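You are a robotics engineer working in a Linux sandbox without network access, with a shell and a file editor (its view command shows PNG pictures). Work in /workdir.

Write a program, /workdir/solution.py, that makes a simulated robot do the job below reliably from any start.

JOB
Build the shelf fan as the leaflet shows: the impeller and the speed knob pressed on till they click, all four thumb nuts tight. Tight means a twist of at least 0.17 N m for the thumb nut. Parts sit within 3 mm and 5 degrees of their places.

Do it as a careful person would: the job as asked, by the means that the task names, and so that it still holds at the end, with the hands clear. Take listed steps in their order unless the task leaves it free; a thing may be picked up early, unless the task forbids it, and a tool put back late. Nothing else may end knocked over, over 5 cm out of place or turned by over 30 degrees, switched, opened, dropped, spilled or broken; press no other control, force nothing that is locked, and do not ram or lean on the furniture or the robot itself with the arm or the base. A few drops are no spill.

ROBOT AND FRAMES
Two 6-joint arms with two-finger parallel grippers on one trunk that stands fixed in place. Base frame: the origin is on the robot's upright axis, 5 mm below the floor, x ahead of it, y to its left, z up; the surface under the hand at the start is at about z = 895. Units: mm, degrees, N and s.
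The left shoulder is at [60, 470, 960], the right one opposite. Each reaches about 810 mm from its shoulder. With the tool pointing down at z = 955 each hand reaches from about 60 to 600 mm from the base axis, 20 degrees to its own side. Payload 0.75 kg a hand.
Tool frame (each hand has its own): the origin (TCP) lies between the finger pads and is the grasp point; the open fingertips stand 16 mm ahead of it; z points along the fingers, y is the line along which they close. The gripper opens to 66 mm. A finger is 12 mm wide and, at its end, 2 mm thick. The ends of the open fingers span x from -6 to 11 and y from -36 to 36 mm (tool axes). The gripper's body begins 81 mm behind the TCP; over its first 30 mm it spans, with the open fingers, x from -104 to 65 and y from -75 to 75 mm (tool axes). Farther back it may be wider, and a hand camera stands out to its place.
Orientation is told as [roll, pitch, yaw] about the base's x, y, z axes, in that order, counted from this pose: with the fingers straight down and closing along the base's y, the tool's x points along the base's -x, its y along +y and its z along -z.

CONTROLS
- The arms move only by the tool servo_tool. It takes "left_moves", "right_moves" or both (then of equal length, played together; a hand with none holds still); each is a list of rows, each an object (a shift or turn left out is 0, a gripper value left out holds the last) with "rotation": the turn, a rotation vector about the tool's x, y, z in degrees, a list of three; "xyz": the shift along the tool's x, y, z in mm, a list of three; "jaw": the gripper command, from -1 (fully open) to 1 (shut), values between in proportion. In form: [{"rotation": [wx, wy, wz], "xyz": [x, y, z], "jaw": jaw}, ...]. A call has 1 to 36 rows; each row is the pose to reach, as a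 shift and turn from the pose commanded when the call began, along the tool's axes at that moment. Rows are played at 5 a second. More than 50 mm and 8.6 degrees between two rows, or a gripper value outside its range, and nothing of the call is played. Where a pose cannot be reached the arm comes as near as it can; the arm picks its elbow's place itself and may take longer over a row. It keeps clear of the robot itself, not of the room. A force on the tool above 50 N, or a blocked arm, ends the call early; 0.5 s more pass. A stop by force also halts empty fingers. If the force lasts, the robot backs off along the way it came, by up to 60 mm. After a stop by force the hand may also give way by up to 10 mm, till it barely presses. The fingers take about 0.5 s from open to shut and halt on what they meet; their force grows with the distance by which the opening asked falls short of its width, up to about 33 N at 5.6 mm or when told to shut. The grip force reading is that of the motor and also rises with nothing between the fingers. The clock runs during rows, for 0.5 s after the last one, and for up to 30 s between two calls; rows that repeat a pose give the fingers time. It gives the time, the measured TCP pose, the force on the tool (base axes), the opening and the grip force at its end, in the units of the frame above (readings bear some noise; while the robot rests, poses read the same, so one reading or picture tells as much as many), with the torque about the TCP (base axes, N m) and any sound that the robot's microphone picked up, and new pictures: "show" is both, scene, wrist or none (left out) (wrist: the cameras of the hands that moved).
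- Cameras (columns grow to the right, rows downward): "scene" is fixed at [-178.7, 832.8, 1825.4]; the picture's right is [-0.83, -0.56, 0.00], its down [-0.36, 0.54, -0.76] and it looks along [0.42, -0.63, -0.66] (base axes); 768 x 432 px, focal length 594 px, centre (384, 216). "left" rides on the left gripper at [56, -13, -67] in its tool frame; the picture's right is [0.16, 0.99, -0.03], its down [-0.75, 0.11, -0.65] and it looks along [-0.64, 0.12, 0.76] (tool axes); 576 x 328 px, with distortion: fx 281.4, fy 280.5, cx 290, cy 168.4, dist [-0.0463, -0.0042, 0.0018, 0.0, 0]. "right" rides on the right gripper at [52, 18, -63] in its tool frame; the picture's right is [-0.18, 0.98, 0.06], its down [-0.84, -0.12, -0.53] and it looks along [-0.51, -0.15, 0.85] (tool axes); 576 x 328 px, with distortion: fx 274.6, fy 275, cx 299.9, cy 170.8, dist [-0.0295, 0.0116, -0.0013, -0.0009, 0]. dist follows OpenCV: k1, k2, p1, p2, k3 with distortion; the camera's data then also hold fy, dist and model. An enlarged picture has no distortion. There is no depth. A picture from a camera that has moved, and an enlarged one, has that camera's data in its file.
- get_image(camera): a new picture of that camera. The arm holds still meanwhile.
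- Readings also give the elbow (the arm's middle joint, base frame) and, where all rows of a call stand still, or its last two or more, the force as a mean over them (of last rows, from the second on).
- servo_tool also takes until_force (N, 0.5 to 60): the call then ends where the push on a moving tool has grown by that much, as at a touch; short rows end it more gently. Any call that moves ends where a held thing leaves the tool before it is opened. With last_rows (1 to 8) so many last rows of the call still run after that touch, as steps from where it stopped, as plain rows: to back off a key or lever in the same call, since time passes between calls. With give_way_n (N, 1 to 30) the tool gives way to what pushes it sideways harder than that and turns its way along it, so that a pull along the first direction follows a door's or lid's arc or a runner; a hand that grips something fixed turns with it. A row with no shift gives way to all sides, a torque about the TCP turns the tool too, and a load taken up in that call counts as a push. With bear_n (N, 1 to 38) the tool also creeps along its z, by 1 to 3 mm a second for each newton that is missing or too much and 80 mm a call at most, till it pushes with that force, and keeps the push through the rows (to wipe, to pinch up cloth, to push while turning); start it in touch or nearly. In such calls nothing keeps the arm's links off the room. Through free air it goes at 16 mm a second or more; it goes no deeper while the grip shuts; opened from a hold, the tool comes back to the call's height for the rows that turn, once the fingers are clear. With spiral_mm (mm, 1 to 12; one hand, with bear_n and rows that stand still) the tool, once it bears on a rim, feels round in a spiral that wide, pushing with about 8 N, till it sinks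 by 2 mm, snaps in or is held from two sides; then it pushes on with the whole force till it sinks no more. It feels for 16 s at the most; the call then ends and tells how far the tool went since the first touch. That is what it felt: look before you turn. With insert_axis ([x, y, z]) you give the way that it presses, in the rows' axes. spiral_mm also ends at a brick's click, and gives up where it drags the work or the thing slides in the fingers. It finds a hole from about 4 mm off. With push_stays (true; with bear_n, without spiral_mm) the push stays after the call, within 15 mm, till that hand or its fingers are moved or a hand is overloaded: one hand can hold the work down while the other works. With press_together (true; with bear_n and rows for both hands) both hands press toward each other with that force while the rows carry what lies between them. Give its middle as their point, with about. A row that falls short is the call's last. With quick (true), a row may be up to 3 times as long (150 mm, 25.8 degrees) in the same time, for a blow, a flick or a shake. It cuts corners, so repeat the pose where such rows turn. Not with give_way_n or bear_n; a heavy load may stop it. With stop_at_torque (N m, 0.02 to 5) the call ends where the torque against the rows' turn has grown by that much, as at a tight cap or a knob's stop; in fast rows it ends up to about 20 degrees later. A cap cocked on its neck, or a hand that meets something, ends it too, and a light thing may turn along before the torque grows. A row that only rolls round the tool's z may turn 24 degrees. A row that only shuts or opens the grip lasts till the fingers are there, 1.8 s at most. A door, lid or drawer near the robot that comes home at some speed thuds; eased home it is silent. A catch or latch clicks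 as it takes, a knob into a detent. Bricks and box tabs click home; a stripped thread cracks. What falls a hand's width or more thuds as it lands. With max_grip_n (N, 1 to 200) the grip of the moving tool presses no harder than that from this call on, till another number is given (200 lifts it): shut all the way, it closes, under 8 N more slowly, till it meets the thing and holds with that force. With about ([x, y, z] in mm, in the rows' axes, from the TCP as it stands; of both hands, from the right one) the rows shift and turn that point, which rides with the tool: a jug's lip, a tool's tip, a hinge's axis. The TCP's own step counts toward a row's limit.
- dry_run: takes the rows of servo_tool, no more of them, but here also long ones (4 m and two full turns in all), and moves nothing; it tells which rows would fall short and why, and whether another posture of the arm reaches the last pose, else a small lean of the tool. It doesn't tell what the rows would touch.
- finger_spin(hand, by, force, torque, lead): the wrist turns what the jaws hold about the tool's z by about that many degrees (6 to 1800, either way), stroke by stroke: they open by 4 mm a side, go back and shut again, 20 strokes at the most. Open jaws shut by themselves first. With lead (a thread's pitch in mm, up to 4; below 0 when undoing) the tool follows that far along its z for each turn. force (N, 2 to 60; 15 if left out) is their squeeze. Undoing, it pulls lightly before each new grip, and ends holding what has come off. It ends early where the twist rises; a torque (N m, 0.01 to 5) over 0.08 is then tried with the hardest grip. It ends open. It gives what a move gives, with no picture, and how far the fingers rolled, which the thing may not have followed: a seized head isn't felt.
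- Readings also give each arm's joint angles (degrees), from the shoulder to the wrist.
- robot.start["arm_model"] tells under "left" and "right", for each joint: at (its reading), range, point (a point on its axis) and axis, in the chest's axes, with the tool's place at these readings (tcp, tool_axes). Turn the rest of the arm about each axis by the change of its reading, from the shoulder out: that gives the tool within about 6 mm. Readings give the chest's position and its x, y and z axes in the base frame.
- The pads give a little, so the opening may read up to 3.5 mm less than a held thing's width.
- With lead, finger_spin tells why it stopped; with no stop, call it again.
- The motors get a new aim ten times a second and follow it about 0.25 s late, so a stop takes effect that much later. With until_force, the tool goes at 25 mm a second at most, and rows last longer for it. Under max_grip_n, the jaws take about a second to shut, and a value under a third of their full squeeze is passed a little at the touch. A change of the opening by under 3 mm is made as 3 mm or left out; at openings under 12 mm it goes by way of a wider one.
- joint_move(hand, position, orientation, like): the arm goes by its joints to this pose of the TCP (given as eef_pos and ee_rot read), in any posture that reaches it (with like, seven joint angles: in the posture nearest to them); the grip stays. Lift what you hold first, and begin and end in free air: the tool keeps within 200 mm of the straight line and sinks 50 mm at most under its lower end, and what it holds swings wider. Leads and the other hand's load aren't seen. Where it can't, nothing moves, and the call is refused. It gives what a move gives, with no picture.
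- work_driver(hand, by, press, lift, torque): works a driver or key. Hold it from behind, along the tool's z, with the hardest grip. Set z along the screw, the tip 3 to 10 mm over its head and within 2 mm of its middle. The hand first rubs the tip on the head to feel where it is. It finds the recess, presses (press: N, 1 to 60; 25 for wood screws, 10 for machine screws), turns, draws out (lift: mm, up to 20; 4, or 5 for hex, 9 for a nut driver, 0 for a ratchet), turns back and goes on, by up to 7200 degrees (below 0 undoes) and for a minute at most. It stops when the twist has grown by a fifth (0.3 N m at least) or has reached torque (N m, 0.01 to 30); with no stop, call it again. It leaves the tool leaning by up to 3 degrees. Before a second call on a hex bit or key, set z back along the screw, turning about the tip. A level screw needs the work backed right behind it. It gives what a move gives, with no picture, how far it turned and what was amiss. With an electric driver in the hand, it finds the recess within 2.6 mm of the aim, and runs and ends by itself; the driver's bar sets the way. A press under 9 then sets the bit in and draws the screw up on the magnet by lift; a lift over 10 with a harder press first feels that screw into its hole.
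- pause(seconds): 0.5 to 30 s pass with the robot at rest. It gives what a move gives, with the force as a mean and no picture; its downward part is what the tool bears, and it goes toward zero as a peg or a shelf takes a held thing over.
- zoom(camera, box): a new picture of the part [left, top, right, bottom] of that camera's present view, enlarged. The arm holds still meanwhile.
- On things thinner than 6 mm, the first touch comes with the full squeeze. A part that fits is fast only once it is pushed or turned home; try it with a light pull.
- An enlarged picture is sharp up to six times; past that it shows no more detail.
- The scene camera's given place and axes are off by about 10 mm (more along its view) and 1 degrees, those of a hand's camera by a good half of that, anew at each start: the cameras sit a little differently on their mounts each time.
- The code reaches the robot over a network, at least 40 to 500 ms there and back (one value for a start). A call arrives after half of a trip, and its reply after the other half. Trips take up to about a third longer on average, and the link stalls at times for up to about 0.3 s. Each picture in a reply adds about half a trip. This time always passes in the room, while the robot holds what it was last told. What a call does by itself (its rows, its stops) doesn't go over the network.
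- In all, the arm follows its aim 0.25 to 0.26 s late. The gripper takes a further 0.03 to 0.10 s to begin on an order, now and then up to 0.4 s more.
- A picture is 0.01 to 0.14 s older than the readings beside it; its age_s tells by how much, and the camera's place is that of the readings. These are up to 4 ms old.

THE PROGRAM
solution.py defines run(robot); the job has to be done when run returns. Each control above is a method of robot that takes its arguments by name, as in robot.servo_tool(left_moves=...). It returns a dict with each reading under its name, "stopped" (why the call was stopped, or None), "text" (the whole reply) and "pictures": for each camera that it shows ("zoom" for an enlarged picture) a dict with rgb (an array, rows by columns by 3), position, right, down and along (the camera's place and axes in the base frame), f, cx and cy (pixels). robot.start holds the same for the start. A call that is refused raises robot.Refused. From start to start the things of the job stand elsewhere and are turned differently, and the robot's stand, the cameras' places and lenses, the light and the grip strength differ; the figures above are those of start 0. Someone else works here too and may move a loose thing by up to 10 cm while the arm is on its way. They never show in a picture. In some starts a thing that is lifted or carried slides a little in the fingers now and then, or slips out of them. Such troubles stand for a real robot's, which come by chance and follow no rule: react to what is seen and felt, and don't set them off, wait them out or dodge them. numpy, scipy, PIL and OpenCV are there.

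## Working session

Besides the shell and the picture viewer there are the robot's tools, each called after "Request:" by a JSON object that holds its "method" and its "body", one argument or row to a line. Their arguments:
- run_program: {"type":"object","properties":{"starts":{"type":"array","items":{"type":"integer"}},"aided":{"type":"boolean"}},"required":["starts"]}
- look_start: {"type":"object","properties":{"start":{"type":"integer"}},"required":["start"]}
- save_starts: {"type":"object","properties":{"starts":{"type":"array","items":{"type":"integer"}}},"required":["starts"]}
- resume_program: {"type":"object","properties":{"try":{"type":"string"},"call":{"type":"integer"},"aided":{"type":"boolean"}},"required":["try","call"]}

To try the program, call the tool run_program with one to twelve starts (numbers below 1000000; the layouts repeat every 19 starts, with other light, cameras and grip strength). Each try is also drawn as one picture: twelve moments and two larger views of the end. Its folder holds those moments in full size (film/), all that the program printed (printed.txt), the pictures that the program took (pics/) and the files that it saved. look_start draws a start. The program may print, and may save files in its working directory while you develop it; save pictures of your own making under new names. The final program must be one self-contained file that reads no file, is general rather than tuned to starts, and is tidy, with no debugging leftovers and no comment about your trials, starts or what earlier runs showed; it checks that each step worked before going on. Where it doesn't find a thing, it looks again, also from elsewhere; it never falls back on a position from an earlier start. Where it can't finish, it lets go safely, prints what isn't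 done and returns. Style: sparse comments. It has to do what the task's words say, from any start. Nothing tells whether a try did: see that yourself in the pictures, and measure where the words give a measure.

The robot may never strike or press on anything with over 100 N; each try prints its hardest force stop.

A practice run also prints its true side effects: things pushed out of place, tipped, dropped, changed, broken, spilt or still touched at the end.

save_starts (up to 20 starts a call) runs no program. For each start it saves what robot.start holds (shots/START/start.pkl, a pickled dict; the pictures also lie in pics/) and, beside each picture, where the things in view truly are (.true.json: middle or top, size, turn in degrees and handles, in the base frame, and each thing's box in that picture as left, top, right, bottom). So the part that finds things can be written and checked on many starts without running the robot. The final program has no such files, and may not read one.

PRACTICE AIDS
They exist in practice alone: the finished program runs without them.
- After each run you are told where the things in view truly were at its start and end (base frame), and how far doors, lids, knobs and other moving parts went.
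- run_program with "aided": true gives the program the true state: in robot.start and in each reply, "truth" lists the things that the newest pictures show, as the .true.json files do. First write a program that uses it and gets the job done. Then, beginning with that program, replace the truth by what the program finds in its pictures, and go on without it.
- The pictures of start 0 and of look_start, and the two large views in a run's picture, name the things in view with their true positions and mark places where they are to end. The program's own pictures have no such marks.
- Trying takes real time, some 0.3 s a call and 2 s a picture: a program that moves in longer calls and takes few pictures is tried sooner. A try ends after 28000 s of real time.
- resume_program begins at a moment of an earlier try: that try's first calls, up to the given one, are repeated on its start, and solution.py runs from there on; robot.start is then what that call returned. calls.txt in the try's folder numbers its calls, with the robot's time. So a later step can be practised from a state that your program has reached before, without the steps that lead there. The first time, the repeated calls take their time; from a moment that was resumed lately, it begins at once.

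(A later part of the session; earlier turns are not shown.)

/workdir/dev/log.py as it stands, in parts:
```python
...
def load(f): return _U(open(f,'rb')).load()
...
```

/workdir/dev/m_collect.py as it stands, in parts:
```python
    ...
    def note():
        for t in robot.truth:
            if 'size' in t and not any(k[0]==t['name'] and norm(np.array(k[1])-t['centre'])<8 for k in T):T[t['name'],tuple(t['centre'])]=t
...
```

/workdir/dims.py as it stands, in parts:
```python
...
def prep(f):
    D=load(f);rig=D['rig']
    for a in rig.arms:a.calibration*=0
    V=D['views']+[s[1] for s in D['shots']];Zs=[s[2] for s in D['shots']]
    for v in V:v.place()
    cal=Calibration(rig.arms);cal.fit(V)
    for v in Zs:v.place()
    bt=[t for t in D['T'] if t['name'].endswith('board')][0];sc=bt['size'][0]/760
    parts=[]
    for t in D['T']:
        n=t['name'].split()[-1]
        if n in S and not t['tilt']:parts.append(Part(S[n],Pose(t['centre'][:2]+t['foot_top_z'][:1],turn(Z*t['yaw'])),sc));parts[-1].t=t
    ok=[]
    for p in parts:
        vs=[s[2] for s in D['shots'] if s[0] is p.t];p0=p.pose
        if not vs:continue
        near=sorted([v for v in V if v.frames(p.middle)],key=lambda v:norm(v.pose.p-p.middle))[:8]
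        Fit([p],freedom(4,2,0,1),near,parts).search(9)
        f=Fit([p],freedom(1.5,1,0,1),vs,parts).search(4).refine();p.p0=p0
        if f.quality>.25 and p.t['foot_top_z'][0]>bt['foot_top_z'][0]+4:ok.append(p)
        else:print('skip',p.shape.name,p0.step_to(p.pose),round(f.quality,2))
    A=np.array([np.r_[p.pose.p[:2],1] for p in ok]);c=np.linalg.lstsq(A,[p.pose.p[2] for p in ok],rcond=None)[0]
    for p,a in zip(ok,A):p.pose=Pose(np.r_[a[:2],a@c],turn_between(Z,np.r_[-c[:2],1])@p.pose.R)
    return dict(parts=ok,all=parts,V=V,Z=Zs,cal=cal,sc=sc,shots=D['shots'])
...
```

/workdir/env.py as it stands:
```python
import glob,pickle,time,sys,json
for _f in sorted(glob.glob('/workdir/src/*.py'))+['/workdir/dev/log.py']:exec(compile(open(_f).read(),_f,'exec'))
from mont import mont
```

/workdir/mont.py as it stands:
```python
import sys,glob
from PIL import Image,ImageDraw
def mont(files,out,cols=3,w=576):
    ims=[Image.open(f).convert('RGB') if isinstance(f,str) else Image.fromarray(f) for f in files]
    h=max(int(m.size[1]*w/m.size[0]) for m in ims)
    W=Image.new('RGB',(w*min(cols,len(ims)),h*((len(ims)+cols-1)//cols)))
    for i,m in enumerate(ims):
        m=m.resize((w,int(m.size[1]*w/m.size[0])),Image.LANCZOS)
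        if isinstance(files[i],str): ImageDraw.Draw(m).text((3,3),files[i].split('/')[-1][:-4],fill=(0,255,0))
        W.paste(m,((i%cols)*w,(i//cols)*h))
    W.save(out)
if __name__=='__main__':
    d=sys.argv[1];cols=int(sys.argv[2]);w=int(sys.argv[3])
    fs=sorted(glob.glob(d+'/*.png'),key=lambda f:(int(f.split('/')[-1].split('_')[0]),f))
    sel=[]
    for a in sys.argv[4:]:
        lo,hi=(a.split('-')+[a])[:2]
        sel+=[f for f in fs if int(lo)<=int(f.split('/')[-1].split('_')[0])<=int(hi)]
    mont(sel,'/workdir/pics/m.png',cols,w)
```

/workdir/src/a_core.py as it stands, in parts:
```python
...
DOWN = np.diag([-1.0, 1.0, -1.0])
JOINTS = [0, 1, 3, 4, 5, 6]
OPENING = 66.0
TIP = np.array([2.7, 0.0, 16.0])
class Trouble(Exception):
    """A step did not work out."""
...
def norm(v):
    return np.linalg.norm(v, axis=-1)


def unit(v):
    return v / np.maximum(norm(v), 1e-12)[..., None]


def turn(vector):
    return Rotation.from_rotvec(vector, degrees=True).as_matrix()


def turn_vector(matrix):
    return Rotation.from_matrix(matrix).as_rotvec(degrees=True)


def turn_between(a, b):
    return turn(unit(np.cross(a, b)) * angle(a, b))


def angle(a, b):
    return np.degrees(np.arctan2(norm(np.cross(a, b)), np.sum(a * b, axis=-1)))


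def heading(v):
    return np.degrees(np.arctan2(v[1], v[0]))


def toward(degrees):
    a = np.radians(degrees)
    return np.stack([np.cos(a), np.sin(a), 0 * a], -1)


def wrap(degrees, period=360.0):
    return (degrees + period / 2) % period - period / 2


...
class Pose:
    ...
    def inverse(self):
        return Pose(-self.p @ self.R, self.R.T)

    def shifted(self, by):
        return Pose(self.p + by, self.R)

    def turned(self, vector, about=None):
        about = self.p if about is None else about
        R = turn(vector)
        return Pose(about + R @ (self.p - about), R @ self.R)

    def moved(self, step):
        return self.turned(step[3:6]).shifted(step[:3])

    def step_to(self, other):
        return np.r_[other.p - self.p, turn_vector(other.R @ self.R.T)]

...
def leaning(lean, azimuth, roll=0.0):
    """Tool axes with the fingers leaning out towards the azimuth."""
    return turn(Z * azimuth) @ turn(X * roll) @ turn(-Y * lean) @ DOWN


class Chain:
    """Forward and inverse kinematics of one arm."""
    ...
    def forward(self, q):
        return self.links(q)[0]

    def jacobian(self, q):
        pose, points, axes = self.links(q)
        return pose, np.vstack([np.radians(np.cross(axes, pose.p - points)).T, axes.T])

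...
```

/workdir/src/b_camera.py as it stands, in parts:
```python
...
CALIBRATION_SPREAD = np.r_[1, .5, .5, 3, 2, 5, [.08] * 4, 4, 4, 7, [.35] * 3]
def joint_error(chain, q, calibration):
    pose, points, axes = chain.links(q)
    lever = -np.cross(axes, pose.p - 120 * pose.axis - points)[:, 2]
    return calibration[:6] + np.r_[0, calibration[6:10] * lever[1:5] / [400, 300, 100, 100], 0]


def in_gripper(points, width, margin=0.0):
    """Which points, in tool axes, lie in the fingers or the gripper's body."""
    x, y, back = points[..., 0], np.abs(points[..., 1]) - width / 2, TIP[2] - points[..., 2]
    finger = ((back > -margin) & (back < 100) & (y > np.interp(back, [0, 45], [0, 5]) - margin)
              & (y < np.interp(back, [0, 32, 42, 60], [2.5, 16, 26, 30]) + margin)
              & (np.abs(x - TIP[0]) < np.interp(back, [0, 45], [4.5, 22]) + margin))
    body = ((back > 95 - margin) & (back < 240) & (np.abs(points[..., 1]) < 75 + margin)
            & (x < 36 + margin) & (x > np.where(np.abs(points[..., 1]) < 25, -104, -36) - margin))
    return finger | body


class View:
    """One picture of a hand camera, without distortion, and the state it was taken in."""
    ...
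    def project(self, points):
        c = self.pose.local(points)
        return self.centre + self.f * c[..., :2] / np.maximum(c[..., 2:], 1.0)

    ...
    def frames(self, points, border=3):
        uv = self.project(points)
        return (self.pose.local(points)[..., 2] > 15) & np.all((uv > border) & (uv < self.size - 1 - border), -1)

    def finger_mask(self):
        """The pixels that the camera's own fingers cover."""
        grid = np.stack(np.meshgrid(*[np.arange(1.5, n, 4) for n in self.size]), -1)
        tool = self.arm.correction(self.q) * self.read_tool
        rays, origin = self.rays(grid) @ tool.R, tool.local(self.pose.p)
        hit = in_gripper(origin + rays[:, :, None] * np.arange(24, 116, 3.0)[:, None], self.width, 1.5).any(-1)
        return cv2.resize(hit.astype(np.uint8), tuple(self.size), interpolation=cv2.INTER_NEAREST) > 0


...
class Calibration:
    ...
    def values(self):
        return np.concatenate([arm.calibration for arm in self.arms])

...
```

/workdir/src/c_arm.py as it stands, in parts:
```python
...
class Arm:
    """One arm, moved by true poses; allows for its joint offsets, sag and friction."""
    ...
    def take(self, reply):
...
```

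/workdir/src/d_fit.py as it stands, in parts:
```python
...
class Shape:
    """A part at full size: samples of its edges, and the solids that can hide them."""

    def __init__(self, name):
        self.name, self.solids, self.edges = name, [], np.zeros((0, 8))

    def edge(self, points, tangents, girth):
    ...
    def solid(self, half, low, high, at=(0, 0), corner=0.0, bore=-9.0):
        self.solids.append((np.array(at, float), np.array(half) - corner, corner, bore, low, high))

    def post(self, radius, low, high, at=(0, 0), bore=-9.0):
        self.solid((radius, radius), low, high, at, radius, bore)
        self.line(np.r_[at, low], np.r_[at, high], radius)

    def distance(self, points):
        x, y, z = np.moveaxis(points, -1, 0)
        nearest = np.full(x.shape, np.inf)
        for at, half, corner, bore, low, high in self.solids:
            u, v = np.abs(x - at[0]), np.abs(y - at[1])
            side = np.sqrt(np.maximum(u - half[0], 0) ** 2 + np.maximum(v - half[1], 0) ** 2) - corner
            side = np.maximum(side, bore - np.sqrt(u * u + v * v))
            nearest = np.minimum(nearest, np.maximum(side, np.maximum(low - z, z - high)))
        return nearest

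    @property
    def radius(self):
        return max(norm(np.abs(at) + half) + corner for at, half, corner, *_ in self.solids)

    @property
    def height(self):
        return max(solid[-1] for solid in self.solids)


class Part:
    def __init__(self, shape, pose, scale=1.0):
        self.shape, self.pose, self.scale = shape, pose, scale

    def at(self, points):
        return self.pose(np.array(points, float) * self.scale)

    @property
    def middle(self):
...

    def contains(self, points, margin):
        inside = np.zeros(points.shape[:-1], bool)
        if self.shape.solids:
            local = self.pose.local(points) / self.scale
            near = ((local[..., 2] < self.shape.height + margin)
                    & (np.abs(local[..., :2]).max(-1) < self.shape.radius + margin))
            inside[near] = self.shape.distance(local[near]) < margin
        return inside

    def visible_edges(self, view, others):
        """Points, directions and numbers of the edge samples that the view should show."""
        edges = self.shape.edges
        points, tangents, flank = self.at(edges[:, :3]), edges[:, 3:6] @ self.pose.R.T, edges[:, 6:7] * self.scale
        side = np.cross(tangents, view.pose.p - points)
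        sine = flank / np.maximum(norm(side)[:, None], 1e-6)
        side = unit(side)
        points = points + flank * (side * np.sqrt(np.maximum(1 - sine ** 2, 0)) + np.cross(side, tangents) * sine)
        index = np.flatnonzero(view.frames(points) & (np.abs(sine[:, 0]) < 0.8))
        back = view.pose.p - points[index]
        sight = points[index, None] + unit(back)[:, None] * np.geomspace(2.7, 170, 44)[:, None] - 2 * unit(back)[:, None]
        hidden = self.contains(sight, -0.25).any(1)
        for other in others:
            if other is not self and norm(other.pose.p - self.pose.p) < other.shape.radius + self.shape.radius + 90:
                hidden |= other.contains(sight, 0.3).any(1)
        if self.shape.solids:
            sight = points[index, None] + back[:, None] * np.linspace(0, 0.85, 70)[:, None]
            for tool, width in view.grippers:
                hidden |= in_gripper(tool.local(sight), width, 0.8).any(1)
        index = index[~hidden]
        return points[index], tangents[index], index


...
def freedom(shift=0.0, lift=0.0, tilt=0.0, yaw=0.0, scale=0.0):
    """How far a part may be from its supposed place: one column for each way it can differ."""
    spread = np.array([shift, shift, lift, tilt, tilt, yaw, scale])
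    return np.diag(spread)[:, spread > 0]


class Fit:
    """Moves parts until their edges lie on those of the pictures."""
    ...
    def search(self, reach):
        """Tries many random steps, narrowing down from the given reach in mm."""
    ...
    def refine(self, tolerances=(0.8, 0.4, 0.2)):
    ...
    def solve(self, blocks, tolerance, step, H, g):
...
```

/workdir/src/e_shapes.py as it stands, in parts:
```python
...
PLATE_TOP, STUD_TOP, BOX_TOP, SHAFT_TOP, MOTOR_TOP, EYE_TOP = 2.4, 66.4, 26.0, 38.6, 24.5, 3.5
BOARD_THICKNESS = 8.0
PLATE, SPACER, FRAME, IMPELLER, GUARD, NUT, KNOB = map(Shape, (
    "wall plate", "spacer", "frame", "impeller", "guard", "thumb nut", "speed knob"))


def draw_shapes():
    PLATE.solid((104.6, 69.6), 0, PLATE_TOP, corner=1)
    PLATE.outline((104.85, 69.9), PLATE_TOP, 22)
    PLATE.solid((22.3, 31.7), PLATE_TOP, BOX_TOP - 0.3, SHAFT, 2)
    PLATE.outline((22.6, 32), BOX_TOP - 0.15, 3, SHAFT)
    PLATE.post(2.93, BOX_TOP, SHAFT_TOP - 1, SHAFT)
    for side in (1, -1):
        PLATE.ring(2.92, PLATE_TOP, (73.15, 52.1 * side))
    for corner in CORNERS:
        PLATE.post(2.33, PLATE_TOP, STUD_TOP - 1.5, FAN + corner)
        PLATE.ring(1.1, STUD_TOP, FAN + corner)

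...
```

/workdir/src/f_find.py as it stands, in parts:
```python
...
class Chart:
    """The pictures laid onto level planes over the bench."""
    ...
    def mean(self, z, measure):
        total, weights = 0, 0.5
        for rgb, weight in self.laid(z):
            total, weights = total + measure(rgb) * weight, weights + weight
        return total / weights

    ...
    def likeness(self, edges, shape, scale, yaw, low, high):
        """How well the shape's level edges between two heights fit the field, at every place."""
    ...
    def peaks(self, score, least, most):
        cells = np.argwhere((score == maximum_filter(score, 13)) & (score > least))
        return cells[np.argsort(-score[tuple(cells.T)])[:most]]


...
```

```bash
cd /workdir && cat > t.py <<'E'
exec(open('env.py').read())
L=[pickle.load(open(f,'rb')) for f in sorted(glob.glob('runs/010_*/log.pkl'))]
for nm,fp,fr in [('none',0,0),('1mm',1,0),('.5deg',0,.5),('.01rad',0,.573),('1,1',1,1),('.1,.1',.1,.1)]:
  out=[];dd=[];W=[]
  for st,log in L:
    for side in('left','right'):
        a=Arm(None,st,side);aim=a.read;E=[]
        for n,k,d in log:
            if n!='servo_tool' or side+'_moves' not in k:continue
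            if 'out of reach' in d['text']:break
            r=k[side+'_moves'][-1];p,w=np.array(r['xyz']),np.array(r['rotation'])
            if fp:p=np.round(p/fp)*fp
            if fr:w=np.round(w/fr)*fr
            aim=aim*Pose(p,turn(w));a.take(d);E.append(aim.step_to(a.read))
        out.append(E[-1]);W.append(np.array(E))
  print(nm,np.sqrt(np.mean(np.square(out),0)))
  if nm=='none':print(W[4][:,3:].T);print(W[7][:,3:].T);print(W[7][:,:3].T)
E
python3 t.py
```

```text
none [1.66 1.74 1.01 0.72 0.34 0.5 ]
[[ 1.02  1.4   1.13  1.5   1.47  2.12  1.94  2.41  2.1   2.53  1.79  1.18  1.57  1.9   1.61  1.19  1.2   1.07  1.08  1.4   1.18  1.    1.01  1.9   1.25  2.27  1.96  3.16  1.07]
 [-0.02  0.4   0.5   0.55  0.78  0.76  0.27  0.36 -0.25  0.12 -0.28  0.3  -0.21  0.5   0.1  -0.11 -0.13 -0.06 -0.02 -0.34  0.02 -0.43 -0.3   0.24 -0.31  0.43  0.06  1.04 -0.5 ]
 [ 0.    0.1  -0.19 -0.68  0.8   0.03 -0.9   0.2  -0.08  0.1  -0.2   0.11 -0.33  0.37 -0.06  0.26  0.02 -0.17 -0.11  0.49 -0.17 -0.35  0.41  0.64  0.25  0.16  0.03  0.67  0.03]]
[[ 0.64 -0.25 -0.13 -0.36  0.36  0.86  0.68  1.    0.77  0.61  0.69  0.1   0.59  0.19  0.81  0.46  0.89  0.8   0.7   0.79  0.74  1.02  1.26  1.    0.96 -0.03 -0.52  0.04  0.76]
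 [ 0.04  0.58  0.18  0.19  0.2   0.34  0.39  1.    0.64  0.56  0.91  0.86 -0.4   1.42  0.64 -0.44 -0.1  -0.11 -0.22 -0.23 -0.11  0.   -0.02  0.14  0.17  0.32  1.36  0.32  0.06]
 [-0.3  -0.23 -0.07  0.16 -0.1  -0.03  0.6  -0.21  0.06  0.73 -0.54 -0.02  0.63  0.62  0.16  0.1   0.4   0.52  0.25  0.75  0.33  0.62  0.23  0.16  0.21  0.49 -0.16  0.29  0.8 ]]
[[ -0.7    0.6   -3.7    2.1    1.    -0.7   -3.3   -4.5   -0.2   -2.5   -1.5    1.9    2.03  -0.17  -1.99   2.16  -2.25  -0.42  -1.03  -0.35  -1.01   1.14   1.39   1.81  -1.34  -1.79  -0.1   -2.25
    2.43]
 [ -2.1   -0.1   -0.4    0.9    2.1    2.    -0.8    0.2    1.4    1.5   -2.5    2.5    1.87   4.11   2.89  -0.39   2.23   0.27   2.81   3.25   0.87   4.12   2.91  -0.57   2.77  -0.97   1.08   1.8
    1.87]
 [  4.    -4.8   -1.2   -4.3   -1.5    0.6   -3.7   -4.2   -2.6   -3.    -2.1   -6.4   -0.21 -10.53   0.62   5.56   3.65   3.79   4.95   4.57   4.29   2.11   3.78   0.68   1.37  -1.46 -11.09  -1.4
    0.69]]
1mm [2.39 1.94 1.23 0.72 0.34 0.5 ]
.5deg [3.95 2.45 2.12 0.86 0.94 1.18]
.01rad [2.68 1.81 3.26 1.23 1.09 0.84]
1,1 [4.78 4.88 6.59 2.26 2.33 1.66]
.1,.1 [2.03 1.86 1.23 0.7  0.27 0.59]
```

```bash
cd /workdir && python3 - <<'E'
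p='src/e_shapes.py';s=open(p).read()
s=s.replace('''BOARD_THICKNESS = 8.0
PLATE, SPACER, FRAME, IMPELLER, GUARD, NUT, KNOB = map(Shape, (
    "wall plate", "spacer", "frame", "impeller", "guard", "thumb nut", "speed knob"))
''','''BOARD_MIDDLE, BOARD_HALF, BOARD_THICKNESS = np.array([0, -35, 0]), np.array([380, 140]), 8.0

BOARD, PLATE = Shape("kit board"), Shape("wall plate")
SPACER = Shape("spacer", grip_width=17.8, grip_above=0)
FRAME = Shape("frame", grip_width=30.5, grip_above=8, square=True)
IMPELLER = Shape("impeller", grip_width=41, grip_above=20)
GUARD = Shape("guard", grip_width=27.2, grip_above=3.5, square=True)
NUT = Shape("thumb nut", grip_width=24.8, grip_above=3)
KNOB = Shape("speed knob", grip_width=22.8, grip_above=3)
''')
s=s.replace("def draw_shapes():\n","def draw_shapes():\n    BOARD.solid(BOARD_HALF, -BOARD_THICKNESS, 0, corner=8)\n\n")
open(p,'w').write(s)
p='src/d_fit.py';s=open(p).read()
s=s.replace('''    def __init__(self, name):
        self.name, self.solids, self.edges = name, [], np.zeros((0, 8))
''','''    def __init__(self, name, grip_width=0.0, grip_above=0.0, square=False):
        self.name, self.grip_width, self.grip_above, self.square = name, grip_width, grip_above, square
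        self.solids, self.edges, self.radius, self.height = [], np.zeros((0, 8)), 0.0, 0.0
''')
s=s.replace('''corner, bore, low, high))

''','''corner, bore, low, high))
        self.radius = max(self.radius, norm(np.abs(at) + half - corner) + corner)
        self.height = max(self.height, high)

''',1)
i=s.index("    @property\n    def radius");j=s.index("class Part:")
s=s[:i].rstrip()+"\n\n\n"+s[j:]
s=s.replace('''        if self.shape.solids:
            local = self.pose.local(points) / self.scale
            near = ((local[..., 2] < self.shape.height + margin)
                    & (np.abs(local[..., :2]).max(-1) < self.shape.radius + margin))
            inside[near] = self.shape.distance(local[near]) < margin
''','''        local = self.pose.local(points) / self.scale
        near = ((local[..., 2] < self.shape.height + margin)
                & (local[..., 0] ** 2 + local[..., 1] ** 2 < (self.shape.radius + margin) ** 2))
        inside[near] = self.shape.distance(local[near]) < margin
''')
s=s.replace('''        if self.shape.solids:
            sight = points[index, None] + back[:, None] * np.linspace(0, 0.85, 70)[:, None]
            for tool, width in view.grippers:
                hidden |= in_gripper(tool.local(sight), width, 0.8).any(1)
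''','''        sight = points[index, None] + back[:, None] * np.linspace(0, 0.85, 70)[:, None]
        for tool, width in view.grippers:
            hidden |= in_gripper(tool.local(sight), width, 0.8).any(1)
''')
s=s.replace("unit(back)[:, None] * np.geomspace(2.7, 170, 44)[:, None] - 2 * unit(back)[:, None]","unit(back)[:, None] * (np.geomspace(6.7, 150, 56)[:, None] - 6)")
s=s.replace('''    def contains(self, points, margin):''','''    def distance(self, points):
        return self.shape.distance(self.pose.local(points) / self.scale) * self.scale

    def contains(self, points, margin):''')
open(p,'w').write(s)
E
cat >> src/f_find.py <<'E'


def dark(rgb):
    return np.clip((125 - rgb.max(-1)) / 40, 0, 1)


def blobs(colour, radius):
    inner, outer = (cv2.GaussianBlur(colour, (0, 0), k * radius / Chart.CELL) for k in (0.55, 1.6))
    return inner - outer


def nearest_views(views, point, count=8):
    return sorted((v for v in views if v.frames(point)), key=lambda v: norm(v.pose.p - point) / v.f)[:count]


class Kit:
    """Where the plate and the parts are."""

    CONTENTS = {IMPELLER: 1, FRAME: 1, GUARD: 1, SPACER: 4, NUT: 4, KNOB: 1}
    COLOURS = {SPACER: blue, NUT: warm, KNOB: dark}

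    def __init__(self, chart):
        self.plate = self.find_plate(chart)
        self.board = Part(BOARD, Pose(self.plate.at(BOARD_MIDDLE), self.plate.pose.R), self.scale)
        self.parts = [self.plate]

    @property
    def scale(self):
        return self.plate.scale

    def all(self, shape):
        return [part for part in self.parts if part.shape is shape]

    def missing(self, shape):
        return self.CONTENTS[shape] - len(self.all(shape))

    def off_board(self, point):
        return (np.abs(self.board.pose.local(point)[..., :2]) - BOARD_HALF * self.scale).max(-1)

    def resting(self, point, yaw=0.0):
        """The pose of a part that stands upright under this point."""
        x, y, _ = self.board.pose.local(point)
        z = -BOARD_THICKNESS * self.scale * (self.off_board(point) > 0)
        return Pose(self.board.pose((x, y, z)), self.board.pose.R @ turn(Z * (yaw - self.board.pose.yaw)))

    @staticmethod
    def find_plate(chart):
        layers = sorted(((z, chart.edges(z)) for z in range(880, 922, 3)), key=lambda l: -(np.abs(l[1]) ** 4).sum())
        guesses = []
        for z, edges in layers[:2]:
            lie = np.angle((edges ** 2 * np.abs(edges) ** 2).sum(), deg=True) / 4
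            for yaw in lie + np.add.outer((0, 90), (-3, -1.5, 0, 1.5, 3)).ravel():
                for scale in np.arange(0.9, 1.08, 0.02):
                    score = chart.likeness(edges, PLATE, scale, yaw, 0, 5)
                    cell = np.unravel_index(score.argmax(), score.shape)
                    guesses.append((score.max(), chart.place(cell, z - PLATE_TOP), yaw, scale))
        _, place, yaw, scale = max(guesses, key=lambda guess: guess[0])
        fits = [Fit([Part(PLATE, Pose(place, turn(Z * (yaw + half))), scale)], freedom(1.5, 1.5, 0.1, 0.7, 0.012),
                    nearest_views(chart.views, place, 12)).search(5).refine() for half in (0, 180)]
        best = max(fits, key=lambda fit: fit.quality)
        if best.quality < 0.33:
            raise Trouble("the wall plate was not found")
        return best.parts[0]

    def candidates(self, chart, shape):
        top = MOTOR_TOP if shape is FRAME else EYE_TOP if shape is GUARD else shape.height
        level = self.board.pose.p[2] + (top - 1) * self.scale
        if shape in self.COLOURS:
            colour = chart.mean(level - 5, self.COLOURS[shape])
            rims = [chart.likeness(chart.edges(level - drop), shape, self.scale, 0, top - 2, top + 2)
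                    for drop in (0, BOARD_THICKNESS * self.scale)]
            score = blobs(colour, shape.radius) + np.maximum(*rims) * cv2.GaussianBlur(colour, (0, 0), 3)
            return [self.resting(chart.place(cell, level)) for cell in chart.peaks(score, 0.2, 14)]
        edges, yaws = chart.edges(level), np.arange(0, 90, 2.5) if shape.square else [0]
        scores = np.array([chart.likeness(edges, shape, self.scale, yaw, top - 3, top + 3) for yaw in yaws])
        if shape is not GUARD:
            scores += 2 * blobs(chart.mean(level - 5, warm), 15 if shape is FRAME else 50)
        if shape is FRAME:
            edges = chart.edges(self.board.pose.p[2] + FRAME.height * self.scale)
            scores += [3 * chart.likeness(edges, shape, self.scale, yaw, 35, 40) for yaw in yaws]
        return [self.resting(chart.place(cell, level), yaws[scores[:, cell[0], cell[1]].argmax()])
                for cell in chart.peaks(scores.max(0), 0.2, 3)]

    def overlaps(self, part):
        for other in self.parts:
            gap = norm((part.middle - other.middle)[:2])
            if gap < (0.8 if other.shape in (GUARD, FRAME, PLATE) else 1.0) * min(other.shape.radius, 80) * self.scale:
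                return True
        return self.plate.distance(part.pose.p + Z) < 2

    def find(self, chart, shape):
        """Adds what the chart shows of the missing parts of this shape."""
        for pose in self.candidates(chart, shape):
            part = Part(shape, pose, self.scale)
            if self.missing(shape) and not self.overlaps(part):
                views = nearest_views(chart.views, part.middle)
                fit = Fit([part], freedom(2, 0.7, 0, 1), views, self.parts).search(5).refine((0.6, 0.3))
                part.q = fit.quality, fit.evidence
                if fit.quality > 0.25 and not self.overlaps(part):
                    self.parts.append(part)

    def adjust(self, views, calibration):
        """Refines the calibration, the kit's size and the board's level together."""
        parts = [part for part in self.parts if self.off_board(part.pose.p) < -12]
        free = np.zeros((len(parts), 7, 4 + 3 * len(parts)))
        for i, part in enumerate(parts):
            part.pose = self.resting(part.pose.p, part.pose.yaw)
            free[i, :, :4] = freedom(lift=2, tilt=0.3, scale=0.005)
            free[i, 2, 1:3] = np.radians(0.3) * np.cross([X, Y], part.pose.p - self.plate.pose.p)[:, 2]
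            free[i, :, 4 + 3 * i:7 + 3 * i] = freedom(shift=1.5, yaw=1)
        fit = Fit(parts, free.reshape(7 * len(parts), -1), views, self.parts, calibration).refine((0.8, 0.5, 0.3, 0.2))
        self.board = Part(BOARD, Pose(self.plate.at(BOARD_MIDDLE), self.plate.pose.R), self.scale)
        for part in self.parts:
            part.scale = self.scale
        return fit
E
cat > t_find.py <<'E'
exec(open('env.py').read())
for f in sys.argv[1:]:
    D=load(f);t=time.time();c=Chart(D['views']);kit=Kit(c);t1=time.time()
    for s in Kit.CONTENTS:kit.find(c,s)
    tp=[t for t in D['T'] if t['name']=='wall plate'][0];M=kit.plate.pose*Pose(tp['centre'][:2]+tp['foot_top_z'][:1],turn(Z*tp['yaw'])).inverse()
    out=[]
    for p in kit.parts[1:]:
        e=min(norm(M(t['centre'])-p.middle) for t in D['T'] if t['name'].endswith(p.shape.name));out.append('%s %.2f/%d%s'%(p.shape.name[-3:],*p.q,' ERR%.0f'%e if e>4.5 else ''))
    print(f[3:-4],'%.3f %.0f+%.0fs'%(kit.scale*210/tp['size'][0],t1-t,time.time()-t1),', '.join(out),'MISSING',[s.name for s in Kit.CONTENTS if kit.missing(s)])
E
python3 t_find.py sv/*.pkl
```

```text
0 1.001 9+7s ler 0.45/68, ame 0.64/330, ard 0.68/622, cer 0.59/88, cer 0.65/58, cer 0.58/43, nut 0.70/110, nut 0.68/88, nut 0.71/63, nut 0.69/61, nob 0.73/80 MISSING ['spacer']
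18 0.995 8+7s ler 0.52/82, ame 0.58/340, ard 0.60/462, cer 0.70/81, cer 0.70/88, cer 0.29/49, nut 0.65/79, nut 0.59/70, nut 0.64/78, nut 0.56/69, nob 0.55/79 MISSING ['spacer']
19 1.001 9+7s ler 0.46/55, ame 0.60/301, ard 0.65/556, cer 0.52/90, cer 0.57/85, cer 0.53/53, cer 0.26/40, nut 0.62/86, nut 0.56/42, nut 0.62/78, nut 0.66/52, nob 0.72/81 MISSING []
20 0.996 8+7s ler 0.36/25, ame 0.60/393, ard 0.68/605, cer 0.61/101, cer 0.67/69, cer 0.38/35, cer 0.29/24, nut 0.70/90, nut 0.71/89, nut 0.26/15 ERR8, nut 0.71/60, nob 0.70/105 MISSING []
21 0.999 8+7s ler 0.48/51, ame 0.52/353, ard 0.68/481, cer 0.57/84, cer 0.57/70, cer 0.56/96, cer 0.38/29, nut 0.57/70, nut 0.53/73, nut 0.49/37, nut 0.57/33, nob 0.63/56 MISSING []
22 1.000 8+7s ler 0.48/63, ame 0.58/421, ard 0.63/571, cer 0.65/83, cer 0.63/109, cer 0.56/83, cer 0.62/95, nut 0.67/79, nut 0.66/94, nut 0.63/71, nut 0.65/79, nob 0.70/95 MISSING []
23 1.004 9+7s ler 0.52/53, ame 0.62/392, ard 0.61/497, cer 0.60/91, cer 0.61/61, cer 0.68/35 ERR5, cer 0.57/14, nut 0.68/92, nut 0.42/13, nut 0.36/14, nut 0.73/10, nob 0.71/70 MISSING []
24 0.995 9+7s ler 0.54/75, ame 0.57/359, ard 0.65/532, cer 0.61/89, cer 0.57/84, cer 0.51/73, cer 0.26/24 ERR5, nut 0.70/101, nut 0.72/98, nut 0.61/52, nut 0.53/60, nob 0.70/94 MISSING []
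25 0.999 9+7s ler 0.48/62, ame 0.54/313, ard 0.58/548, cer 0.60/93, cer 0.61/75, cer 0.55/65, cer 0.35/34, nut 0.54/53, nut 0.61/80, nut 0.59/56, nut 0.59/46, nob 0.64/86 MISSING []
26 1.001 9+7s ler 0.52/56, ame 0.60/433, ard 0.60/478, cer 0.70/126, cer 0.67/112, cer 0.64/111, cer 0.65/97, nut 0.51/77, nut 0.48/47, nut 0.58/69, nut 0.53/38, nob 0.70/84 MISSING []
27 0.997 9+7s ler 0.52/57, ame 0.59/443, ard 0.64/516, cer 0.59/86, cer 0.50/59, cer 0.43/32, cer 0.48/65, nut 0.75/81, nut 0.73/97, nut 0.68/80, nut 0.61/57, nob 0.54/54 MISSING []
28 0.995 9+7s ler 0.53/88, ame 0.61/442, ard 0.62/588, cer 0.66/114, cer 0.68/100, cer 0.59/73, cer 0.66/111, nut 0.67/75, nut 0.58/49, nut 0.51/68, nut 0.47/60, nob 0.72/93 MISSING []
5 0.995 8+7s ler 0.51/74, ame 0.56/357, ard 0.60/462, cer 0.61/75, cer 0.58/92, cer 0.49/72, nut 0.67/93, nut 0.65/95, nut 0.60/56, nut 0.48/54, nob 0.66/86 MISSING ['spacer']
7 1.001 8+7s ler 0.52/50, ame 0.59/413, ard 0.57/458, cer 0.68/112, cer 0.63/111, cer 0.68/100, cer 0.64/93, nut 0.59/43, nut 0.69/27, nut 0.72/32, nut 0.46/28, nob 0.71/63 MISSING []
```

```bash
cd /workdir && python3 - <<'E'
p='src/f_find.py';s=open(p).read()
i=s.index("    def find(self, chart, shape):");j=s.index("    def adjust(")
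s=s[:i]+'''    def find(self, chart, shape):
        """Adds what the chart shows of the missing parts of this shape."""
        for pose in self.candidates(chart, shape):
            part = Part(shape, pose, self.scale)
            if self.missing(shape) and not self.overlaps(part):
                fit = self.locate(part, nearest_views(chart.views, part.middle, 6))
                part.q = fit.quality, fit.evidence
                if fit.quality > 0.33 and not self.overlaps(part):
                    self.parts.append(part)

    def locate(self, part, views):
        """Fits a loose part near its supposed place: standing, or else tilted or lying."""
        def attempt(pose, free):
            return Fit([Part(part.shape, pose, self.scale)], free, views, others).search(5).refine()

        others, middle = [p for p in self.parts if p is not part], part.middle
        standing, beyond = self.resting(middle, part.pose.yaw), self.off_board(middle)
        best = attempt(standing, freedom(2, 0.3, 0.2, 1))
        if abs(beyond) < 14:
            other_level = standing.shifted(Z * np.sign(beyond) * BOARD_THICKNESS * self.scale)
            best = max(best, attempt(other_level, freedom(2, 0.3, 0.2, 1)), key=lambda fit: fit.quality)
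        axes = [part.pose.axis]
        if part.shape in self.COLOURS and best.quality < 0.47:
            axes += [turn(toward(a) * tilt)[:, 2] for tilt in (35, 90) for a in range(0, 360, 45)] + [-0.999 * Z + X / 99]
        least = best.quality + 0.04
        for axis in axes:
            R = turn_between(standing.axis, axis) @ standing.R
            fit = attempt(Pose(middle - R[:, 2] * part.shape.height * self.scale / 2, R),
                          freedom(1.5, 2, *[110 / part.shape.radius] * 2))
            if fit.quality > least:
                best, least = fit, fit.quality
        part.pose = best.parts[0].pose
        if part.shape is SPACER and part.pose.tilt > 90:
            part.pose = part.pose.turned(180 * part.pose.R[:, 0], part.middle)
        return best

'''+s[j:]
open(p,'w').write(s)
s=open('t_find.py').read().replace("' ERR%.0f'%e if e>4.5 else ''","(' ERR%.0f'%e if e>3.5 else '')+(' T%.0f'%p.pose.tilt if p.pose.tilt>3 else '')");open('t_find.py','w').write(s)
E
python3 t_find.py sv/{0,18,19,20,23,24,28,5}.pkl
cat > src/c_arm.py <<'E'


# ---------------------------------------------------------------- arms

WRIST = 200.0
STRETCH = 596.0


def jaw(width):
    return float(np.clip(1 - 2 * width / OPENING, -1, 1))


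class Arm:
    """One arm, moved by true poses; allows for its joint offsets, sag and friction."""

    def __init__(self, rig, start, side):
        self.rig, self.side, self.chain = rig, side, Chain(start, side)
        self.sign = np.sign(self.chain.shoulder[1])
        self.calibration = np.zeros(len(CALIBRATION_SPREAD))
        self.slack, self.lead = np.zeros(6), np.zeros(6)
        self.take(start)
        self.aim = self.read

    def take(self, reply):
        def reading(name):
            return np.array(reply[f"{self.side}_{name}"], float)

        axes = Rotation.from_euler("xyz", reading("ee_rot"), degrees=True).as_matrix() @ DOWN
        self.read, self.width = Pose(reading("eef_pos"), axes), float(reading("grip_width"))
        self.force, self.torque = reading("ft_force"), reading("ft_torque")
        q = reading("joint angles")[JOINTS]
        pose, J = self.chain.jacobian(q)
        self.q = q + np.linalg.solve(J.T @ J + 0.3 * np.eye(6), J.T @ pose.step_to(self.read))

    def correction(self, q, calibration=None):
        calibration = self.calibration if calibration is None else calibration
        true = self.chain.forward(q + joint_error(self.chain, q, calibration))
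        return true * self.chain.forward(q).inverse()

    def pose_at(self, q):
        return self.chain.forward(q + joint_error(self.chain, q, self.calibration))

    @property
    def pose(self):
        return self.correction(self.q) * self.read

    def azimuth(self, point):
        return heading(point - self.chain.shoulder)

    def stretch(self, pose):
        return norm(pose.p - WRIST * pose.axis - self.chain.shoulder)

    def drawn_in(self, pose):
        """The pose, shifted towards the shoulder until it is within reach."""
        while self.stretch(pose) > STRETCH - 2:
            pose = pose.shifted(-2 * toward(self.azimuth(pose.p - WRIST * pose.axis)))
        return pose

    def joints(self, goal, near=None, stretch=STRETCH):
        """The joint readings at which the tool truly has this pose, or None."""
        chain = self.chain
        if self.stretch(goal) > stretch:
            return None
        if near is None:
            swing = wrap(self.azimuth(goal.p - WRIST * goal.axis) - self.azimuth(chain.points[4]))
            near = np.array([chain.rest[0] + swing * chain.axes[0, 2], 15, 70, 0, 70, 0])
        q = chain.solve(goal, near)
        if q is None:
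            return None
        q = q - joint_error(chain, q, self.calibration)
        return q if np.all((q > chain.low + 4) & (q < chain.high - 4)) and q[4] > 12 else None

    def line(self, goal, start=None, step=40.0, swing=7.5):
        start = start or self.pose
        way = start.step_to(goal)
        n = int(max(1, np.ceil(norm(way[:3]) / step), np.ceil(norm(way[3:]) / swing)))
        return [start.moved(way * i / n) for i in range(1, n + 1)]

    def track(self, poses, start=None):
        """Joint angles along the poses; a stretch that is out of reach is bridged by the joints."""
        steps, way = [-1], [self.q if start is None else start]
        for i, pose in enumerate(poses):
            q = self.joints(pose, way[-1], STRETCH + 6)
            if q is not None:
                steps.append(i)
                way.append(q)
        if steps[-1] != len(poses) - 1:
            raise Trouble(f"the {self.side} arm can't reach {np.round(poses[-1].p)}")
        return np.array([np.interp(range(len(poses)), steps, column) for column in np.array(way).T]).T

    def led(self, track, start=None):
        """The aims for a track: each moving joint's aim runs ahead by its friction's dead band."""
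        steps = np.diff(np.vstack([self.q if start is None else start, track]), axis=0)
        aims = []
        for q, step in zip(track, steps):
            if np.abs(step).max() > 1e-3:
                self.lead = self.slack * np.clip(step / (0.04 * np.abs(step).max()), -1, 1)
            aims.append(q + self.lead)
        return np.array(aims)

    def believe_rest(self, trust=1.0):
        """In free air the arm rests one dead band behind its aim; this tells where the aim is."""
        self.aim = self.aim.moved(trust * self.aim.step_to(self.chain.forward(self.q + self.lead)))

    def follow(self, poses, start=None, **options):
        origin = None if start is None else self.joints(start, self.q, STRETCH + 6)
        return self.rig.play({self: self.led(self.track(poses + poses[-1:]), origin)}, **options)

    def go(self, goal, start=None, step=30.0, **options):
        return self.follow(self.line(goal, start, step), start, **options)

    def route(self, goal, height):
        """A track to the goal by way of the given height."""
        def raised(pose):
            return self.drawn_in(pose.shifted(Z * max(0.0, height - pose.p[2])))

        end = self.joints(goal, stretch=STRETCH + 6)
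        if end is None:
            raise Trouble(f"the {self.side} arm can't reach {np.round(goal.p)}")
        up = self.track(self.line(raised(self.pose), step=25))
        down = self.track(self.line(raised(goal), goal, 25), end)[::-1]
        across = []
        for q in np.linspace(up[-1], down[0], int(np.abs((down[0] - up[-1]) / [4, 5, 7, 7, 7, 7]).max()) + 2):
            pose = self.pose_at(q)
            lifted = self.joints(raised(pose), q)
            across.append(q if lifted is None else lifted)
        return np.vstack([up, across, down[1:], end, end])

    def travel(self, goal, height, width=None):
        if not self.rig.play({self: self.led(self.route(goal, height))}, width):
            raise Trouble(f"the {self.side} arm was stopped on its way")
        self.believe_rest()

    def settle(self, goal, tolerance=0.45, tries=7):
        """Creeps onto the goal with each joint coming from the side that a descent goes on from."""
        q, lower = self.track([goal, goal.shifted(-6 * Z)])
        lead = self.slack * np.where(lower - q > -1e-3, 1, -1)
        for attempt in range(tries):
            self.rig.play({self: q + np.outer((-1, -1.6, -1.6, -1, 0, 0.4, 0.7, 0.9, 1, 1), lead)})
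            self.lead, miss = lead, self.pose(TIP) - goal(TIP)
            self.believe_rest(0.6 if attempt else 0.9)
            note("   settle", miss, self.pose.step_to(goal)[3:])
            if norm(miss * [1, 1, 0.6]) < tolerance * (1 + attempt / 8):
                break

    def grip(self, width, force=200):
        return self.rig.servo({self: [{"jaw": jaw(width)}]}, max_grip_n=force)


class Rig:
    """Both arms and their cameras."""

    def __init__(self, robot):
        self.robot = robot
        self.arms = [Arm(self, robot.start, side) for side in ("left", "right")]
        self.heard = ""

    def other(self, arm):
        return self.arms[arm is self.arms[0]]

    def servo(self, rows, **options):
        reply = self.robot.servo_tool(**{f"{arm.side}_moves": r for arm, r in rows.items()}, **options)
        for arm in self.arms:
            arm.take(reply)
        self.heard = reply["text"].lower()
        return not reply["stopped"] and "out of reach" not in self.heard

    def play(self, tracks, width=None, **options):
        """Sends the arms along tracks of joint angles; says whether they got through."""
        aims = {arm: self.even(arm.aim, [arm.chain.forward(q) for q in track]) for arm, track in tracks.items()}
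        length = max(len(a) for a in aims.values())
        fingers = {} if width is None else {"jaw": jaw(width)}
        done = 0
        while done < length:
            rows, last = {arm: [] for arm in aims}, {}
            for _ in range(min(36, length - done)):
                last = {arm: a[min(done, len(a) - 1)] for arm, a in aims.items()}
                done += 1
                for arm, aim in last.items():
                    step = arm.aim.inverse() * aim
                    rows[arm].append({"xyz": step.p.tolist(), "rotation": turn_vector(step.R).tolist(), **fingers})
                if any(norm(r[-1]["rotation"]) > 165 for r in rows.values()):
                    break
            through = self.servo(rows, **options)
            for arm in aims:
                arm.aim = last[arm] if through else arm.read
            if not through:
                return False
        return True

    @staticmethod
    def even(start, poses):
        """Splits steps that are too long for one row."""
        out = []
        for pose in poses:
            way = start.step_to(pose)
            n = int(max(1, np.ceil(norm(way[:3]) / 48), np.ceil(norm(way[3:]) / 8.4)))
            out += [start.moved(way * i / n) for i in range(1, n + 1)]
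            start = pose
        return out

    def feel_friction(self):
        """Measures each joint's dead band by a small move there and back."""
        rest, ends = {arm: arm.q for arm in self.arms}, []
        for side in (1, -1):
            ramp = side * np.outer((0, 1, 1.8, 2.3, 2.5, 2.5), (1, 1, -1, 1, 1, 1))
            self.play({arm: q + ramp for arm, q in rest.items()})
            ends.append([arm.q for arm in self.arms])
        for arm, there, back in zip(self.arms, *ends):
            arm.slack = np.clip(2.5 - np.abs(there - back) / 2, 0.1, 1.5)

    def picture(self, arm):
        arm.wide = View(arm, self.robot.get_image(camera=arm.side)["pictures"][arm.side], self.arms)
        return arm.wide

    def close_up(self, arm, point, radius):
        """An enlarged picture of a ball round the point, as far as the camera has it in view."""
        wide = arm.wide
        c = (arm.pose * self.camera_mount(arm)).local(point)
        depth = max(c[2], 20.0)
        middle = wide.centre + wide.f * c[:2] / depth
        half = wide.size / 2 * np.clip(2 * radius * wide.f * norm(c) / depth ** 2 / wide.size[1], 1 / 6, 0.98)
        middle = np.clip(middle, half, wide.size - half)
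        box = np.r_[middle - half, middle + half].round().astype(int).tolist()
        return View(arm, self.robot.zoom(camera=arm.side, box=box)["pictures"]["zoom"], self.arms)

    @staticmethod
    def camera_mount(arm):
        c = arm.calibration
        return arm.wide.read_tool.inverse() * arm.wide.read * Pose(c[10:13], turn(c[13:]))


# x, y, z, lean, azimuth and roll of the left hand; the right hand mirrors them.
SURVEY = [(260, 400, 1110, 0, 10, 0), (370, 390, 1100, 0, 0, 0), (400, 370, 1060, 25, -45, 15),
          (450, 320, 1090, 5, -20, -10), (470, 280, 1080, 5, -80, 5), (470, 200, 1050, 20, -60, 20),
          (440, 130, 1060, 15, -20, -20), (400, 100, 1050, 38, -25, -5), (370, 90, 1060, 15, -60, 0),
          (320, 80, 1060, 10, -5, -18), (260, 180, 1100, 0, -15, -5), (300, 290, 1060, 30, -35, 10)]


def survey(rig):
    views = []
    for i in range(len(SURVEY)):
        tracks = {}
        for k, arm in enumerate(rig.arms):
            x, y, z, lean, azimuth, roll = SURVEY[(i + k * len(SURVEY) // 2) % len(SURVEY)]
            goal = Pose((x, y * arm.sign, z), leaning(lean, azimuth * arm.sign, roll * arm.sign))
            tracks[arm] = arm.track(arm.line(goal) + [goal])
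        rig.play(tracks, OPENING)
        views += [rig.picture(arm) for arm in rig.arms]
    return views
E
```

```text
0 1.001 9+11s ler 0.46/52, ame 0.63/310, ard 0.70/514, cer 0.69/77, cer 0.67/50, cer 0.57/42, cer 0.58/51 T30, nut 0.69/82, nut 0.68/70, nut 0.69/61, nut 0.68/60, nob 0.72/74 MISSING []
18 0.995 9+11s ler 0.51/68, ame 0.59/282, ard 0.61/421, cer 0.68/69, cer 0.67/69, cer 0.40/48, nut 0.62/63, nut 0.63/62, nut 0.62/66, nut 0.64/66, nob 0.56/61 MISSING ['spacer']
19 1.001 9+11s ler 0.45/47, ame 0.59/266, ard 0.67/436, cer 0.62/77, cer 0.59/58, cer 0.52/52, cer 0.48/56 T31, nut 0.63/64, nut 0.56/35, nut 0.61/64, nut 0.65/51, nob 0.70/71 MISSING []
20 0.996 8+13s ler 0.35/25, ame 0.60/286, ard 0.70/477, cer 0.67/84, cer 0.67/69, cer 0.37/35, nut 0.69/82, nut 0.69/63, nut 0.45/27, nut 0.70/52, nob 0.71/91 MISSING ['spacer']
23 1.004 8+10s ler 0.51/52, ame 0.62/298, ard 0.67/373, cer 0.64/82, cer 0.60/61, cer 0.67/34 ERR5, cer 0.56/14 ERR4, nut 0.70/81, nut 0.41/13, nut 0.36/13, nut 0.72/10, nob 0.73/49 MISSING []
24 0.995 9+11s ler 0.53/72, ame 0.58/274, ard 0.65/509, cer 0.60/70, cer 0.58/72, cer 0.54/67, cer 0.46/30 T20, nut 0.70/81, nut 0.71/84, nut 0.60/49, nut 0.58/54, nob 0.72/80 MISSING []
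28 0.995 9+10s ler 0.53/68, ame 0.60/358, ard 0.65/476, cer 0.69/101, cer 0.67/98, cer 0.58/72, cer 0.68/98, nut 0.66/61, nut 0.57/48, nut 0.54/51, nut 0.52/45, nob 0.72/79 MISSING []
5 0.995 9+11s ler 0.52/64, ame 0.58/268, ard 0.63/388, cer 0.60/74, cer 0.60/74, cer 0.52/65, cer 0.41/25 T89, nut 0.66/78, nut 0.64/75, nut 0.59/50, nut 0.49/46, nob 0.66/72 MISSING []
```

```bash
cd /workdir && python3 - <<'E'
p='src/b_camera.py';s=open(p).read()
s=s.replace('''    def finger_mask(self):''','''    def behind_hands(self, points):
        sight = points[..., None, :] + (self.pose.p - points)[..., None, :] * np.linspace(0, 0.85, 70)[:, None]
        return np.any([in_gripper(tool.local(sight), width, 0.8).any(-1) for tool, width in self.grippers], 0)

    def finger_mask(self):''')
open(p,'w').write(s)
p='src/d_fit.py';s=open(p).read()
i=s.index("        sight = points[index, None] + back[:, None] * np.linspace");j=s.index("        return points[index], tang")
s=s[:i]+"        index = index[~(hidden | view.behind_hands(points[index]))]\n"+s[j:]
open(p,'w').write(s)
p='src/f_find.py';s=open(p).read()
s=s.replace("    return sorted((v for v in views if v.frames(point)), key=lambda v: norm(v.pose.p - point) / v.f)[:count]","    seeing = [v for v in views if v.frames(point) and not v.behind_hands(point)]\n    return sorted(seeing, key=lambda v: norm(v.pose.p - point) / v.f)[:count]")
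open(p,'w').write(s)
E
cat > t.py <<'E'
exec(open('env.py').read());exec(open('dev/shapes.py').read())
ims=[]
for st,n,xy in((20,'spacer',316),(20,'spacer',289),(24,'spacer',400),(18,'spacer',665),(20,'impeller',331)):
    D=load(f'sv/{st}.pkl');t=[t for t in D['T'] if t['name'].endswith(n) and t['centre'][0]==xy][0];c=np.array(t['centre'])
    vs=nearest_views(D['views'],c,8)
    for v in (vs+vs)[:8]:
        ims.append(cv2.getRectSubPix(v.rgb,(70,70),tuple(map(float,v.project(c)))))
mont(ims,'pics/m.png',8,160)
E
python3 t.py;python3 t_find.py sv/{20,23,24}.pkl
```

```text
20 0.996 8+12s ler 0.35/25, ame 0.60/319, ard 0.70/477, cer 0.62/88, cer 0.63/71, cer 0.37/35, nut 0.69/82, nut 0.69/73, nut 0.45/27, nut 0.69/56, nob 0.71/91 MISSING ['spacer']
23 1.004 8+9s ler 0.51/52, ame 0.62/327, ard 0.59/423, cer 0.59/87, cer 0.58/54, cer 0.67/34 ERR5, cer 0.56/14 ERR4, nut 0.70/81, nut 0.41/13, nut 0.36/13, nut 0.72/10, nob 0.64/70 MISSING []
24 0.995 9+10s ler 0.53/72, ame 0.57/291, ard 0.65/509, cer 0.60/85, cer 0.56/82, cer 0.51/72, cer 0.40/25 T74, nut 0.70/81, nut 0.71/84, nut 0.60/48, nut 0.52/59, nob 0.70/93 MISSING []
```

View /workdir/pics/m.png

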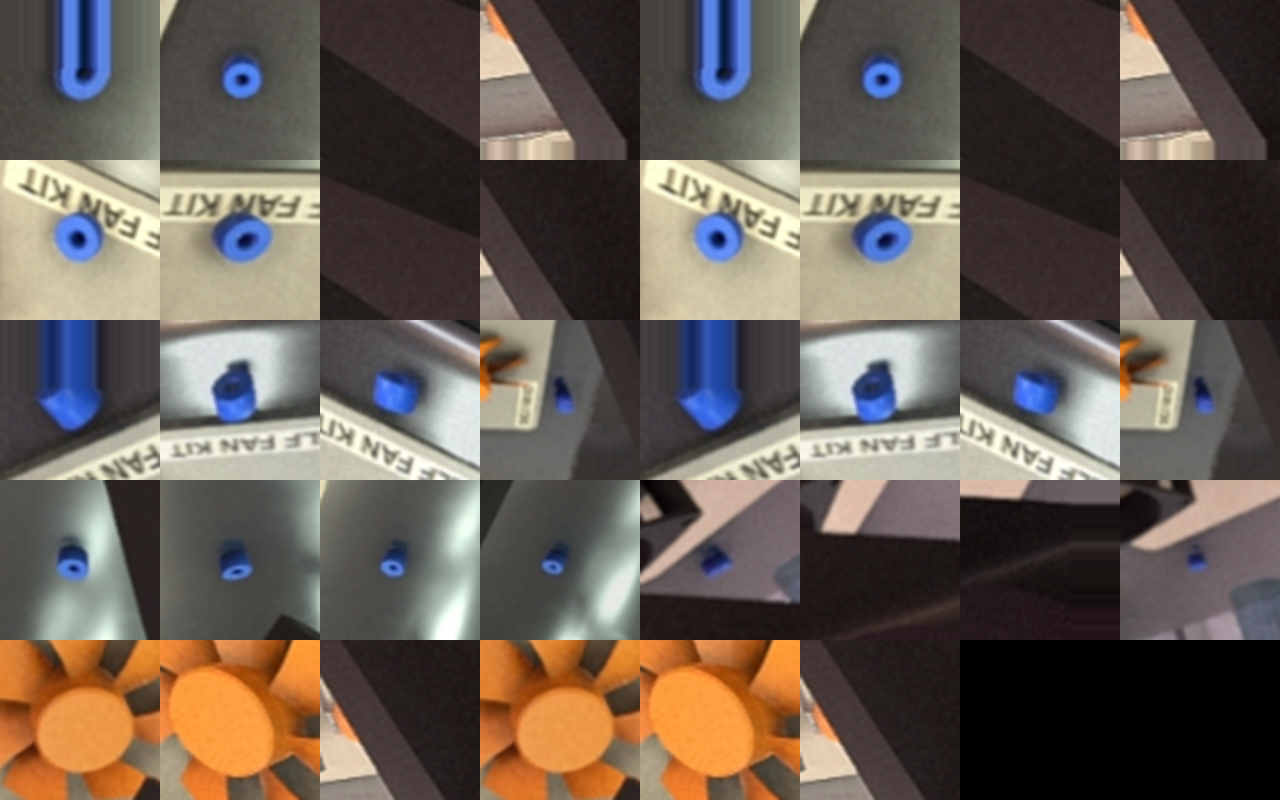

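```bash
cd /workdir && sed -i 's/np.interp(back, \[0, 45\], \[4.5, 22\])/np.interp(back, [0, 65], [5, 31])/' src/b_camera.py && cat > t.py <<'E'
exec(open('env.py').read())
ims=[]
for st in (20,24,27):
    D=load(f'sv/{st}.pkl')
    for a in D['rig'].arms:
        vs=[v for v in D['views'] if v.arm is a];m=(255*(np.mean([v.rgb for v in vs],0)/255)**.6).astype(np.uint8)
        k=vs[0].finger_mask().astype(np.uint8);m[k!=cv2.erode(k,np.ones((3,3)))]=(0,255,0);ims.append(m)
mont(ims,'pics/m.png',3,576)
E
python3 t.py
```

```text
(no output)
```

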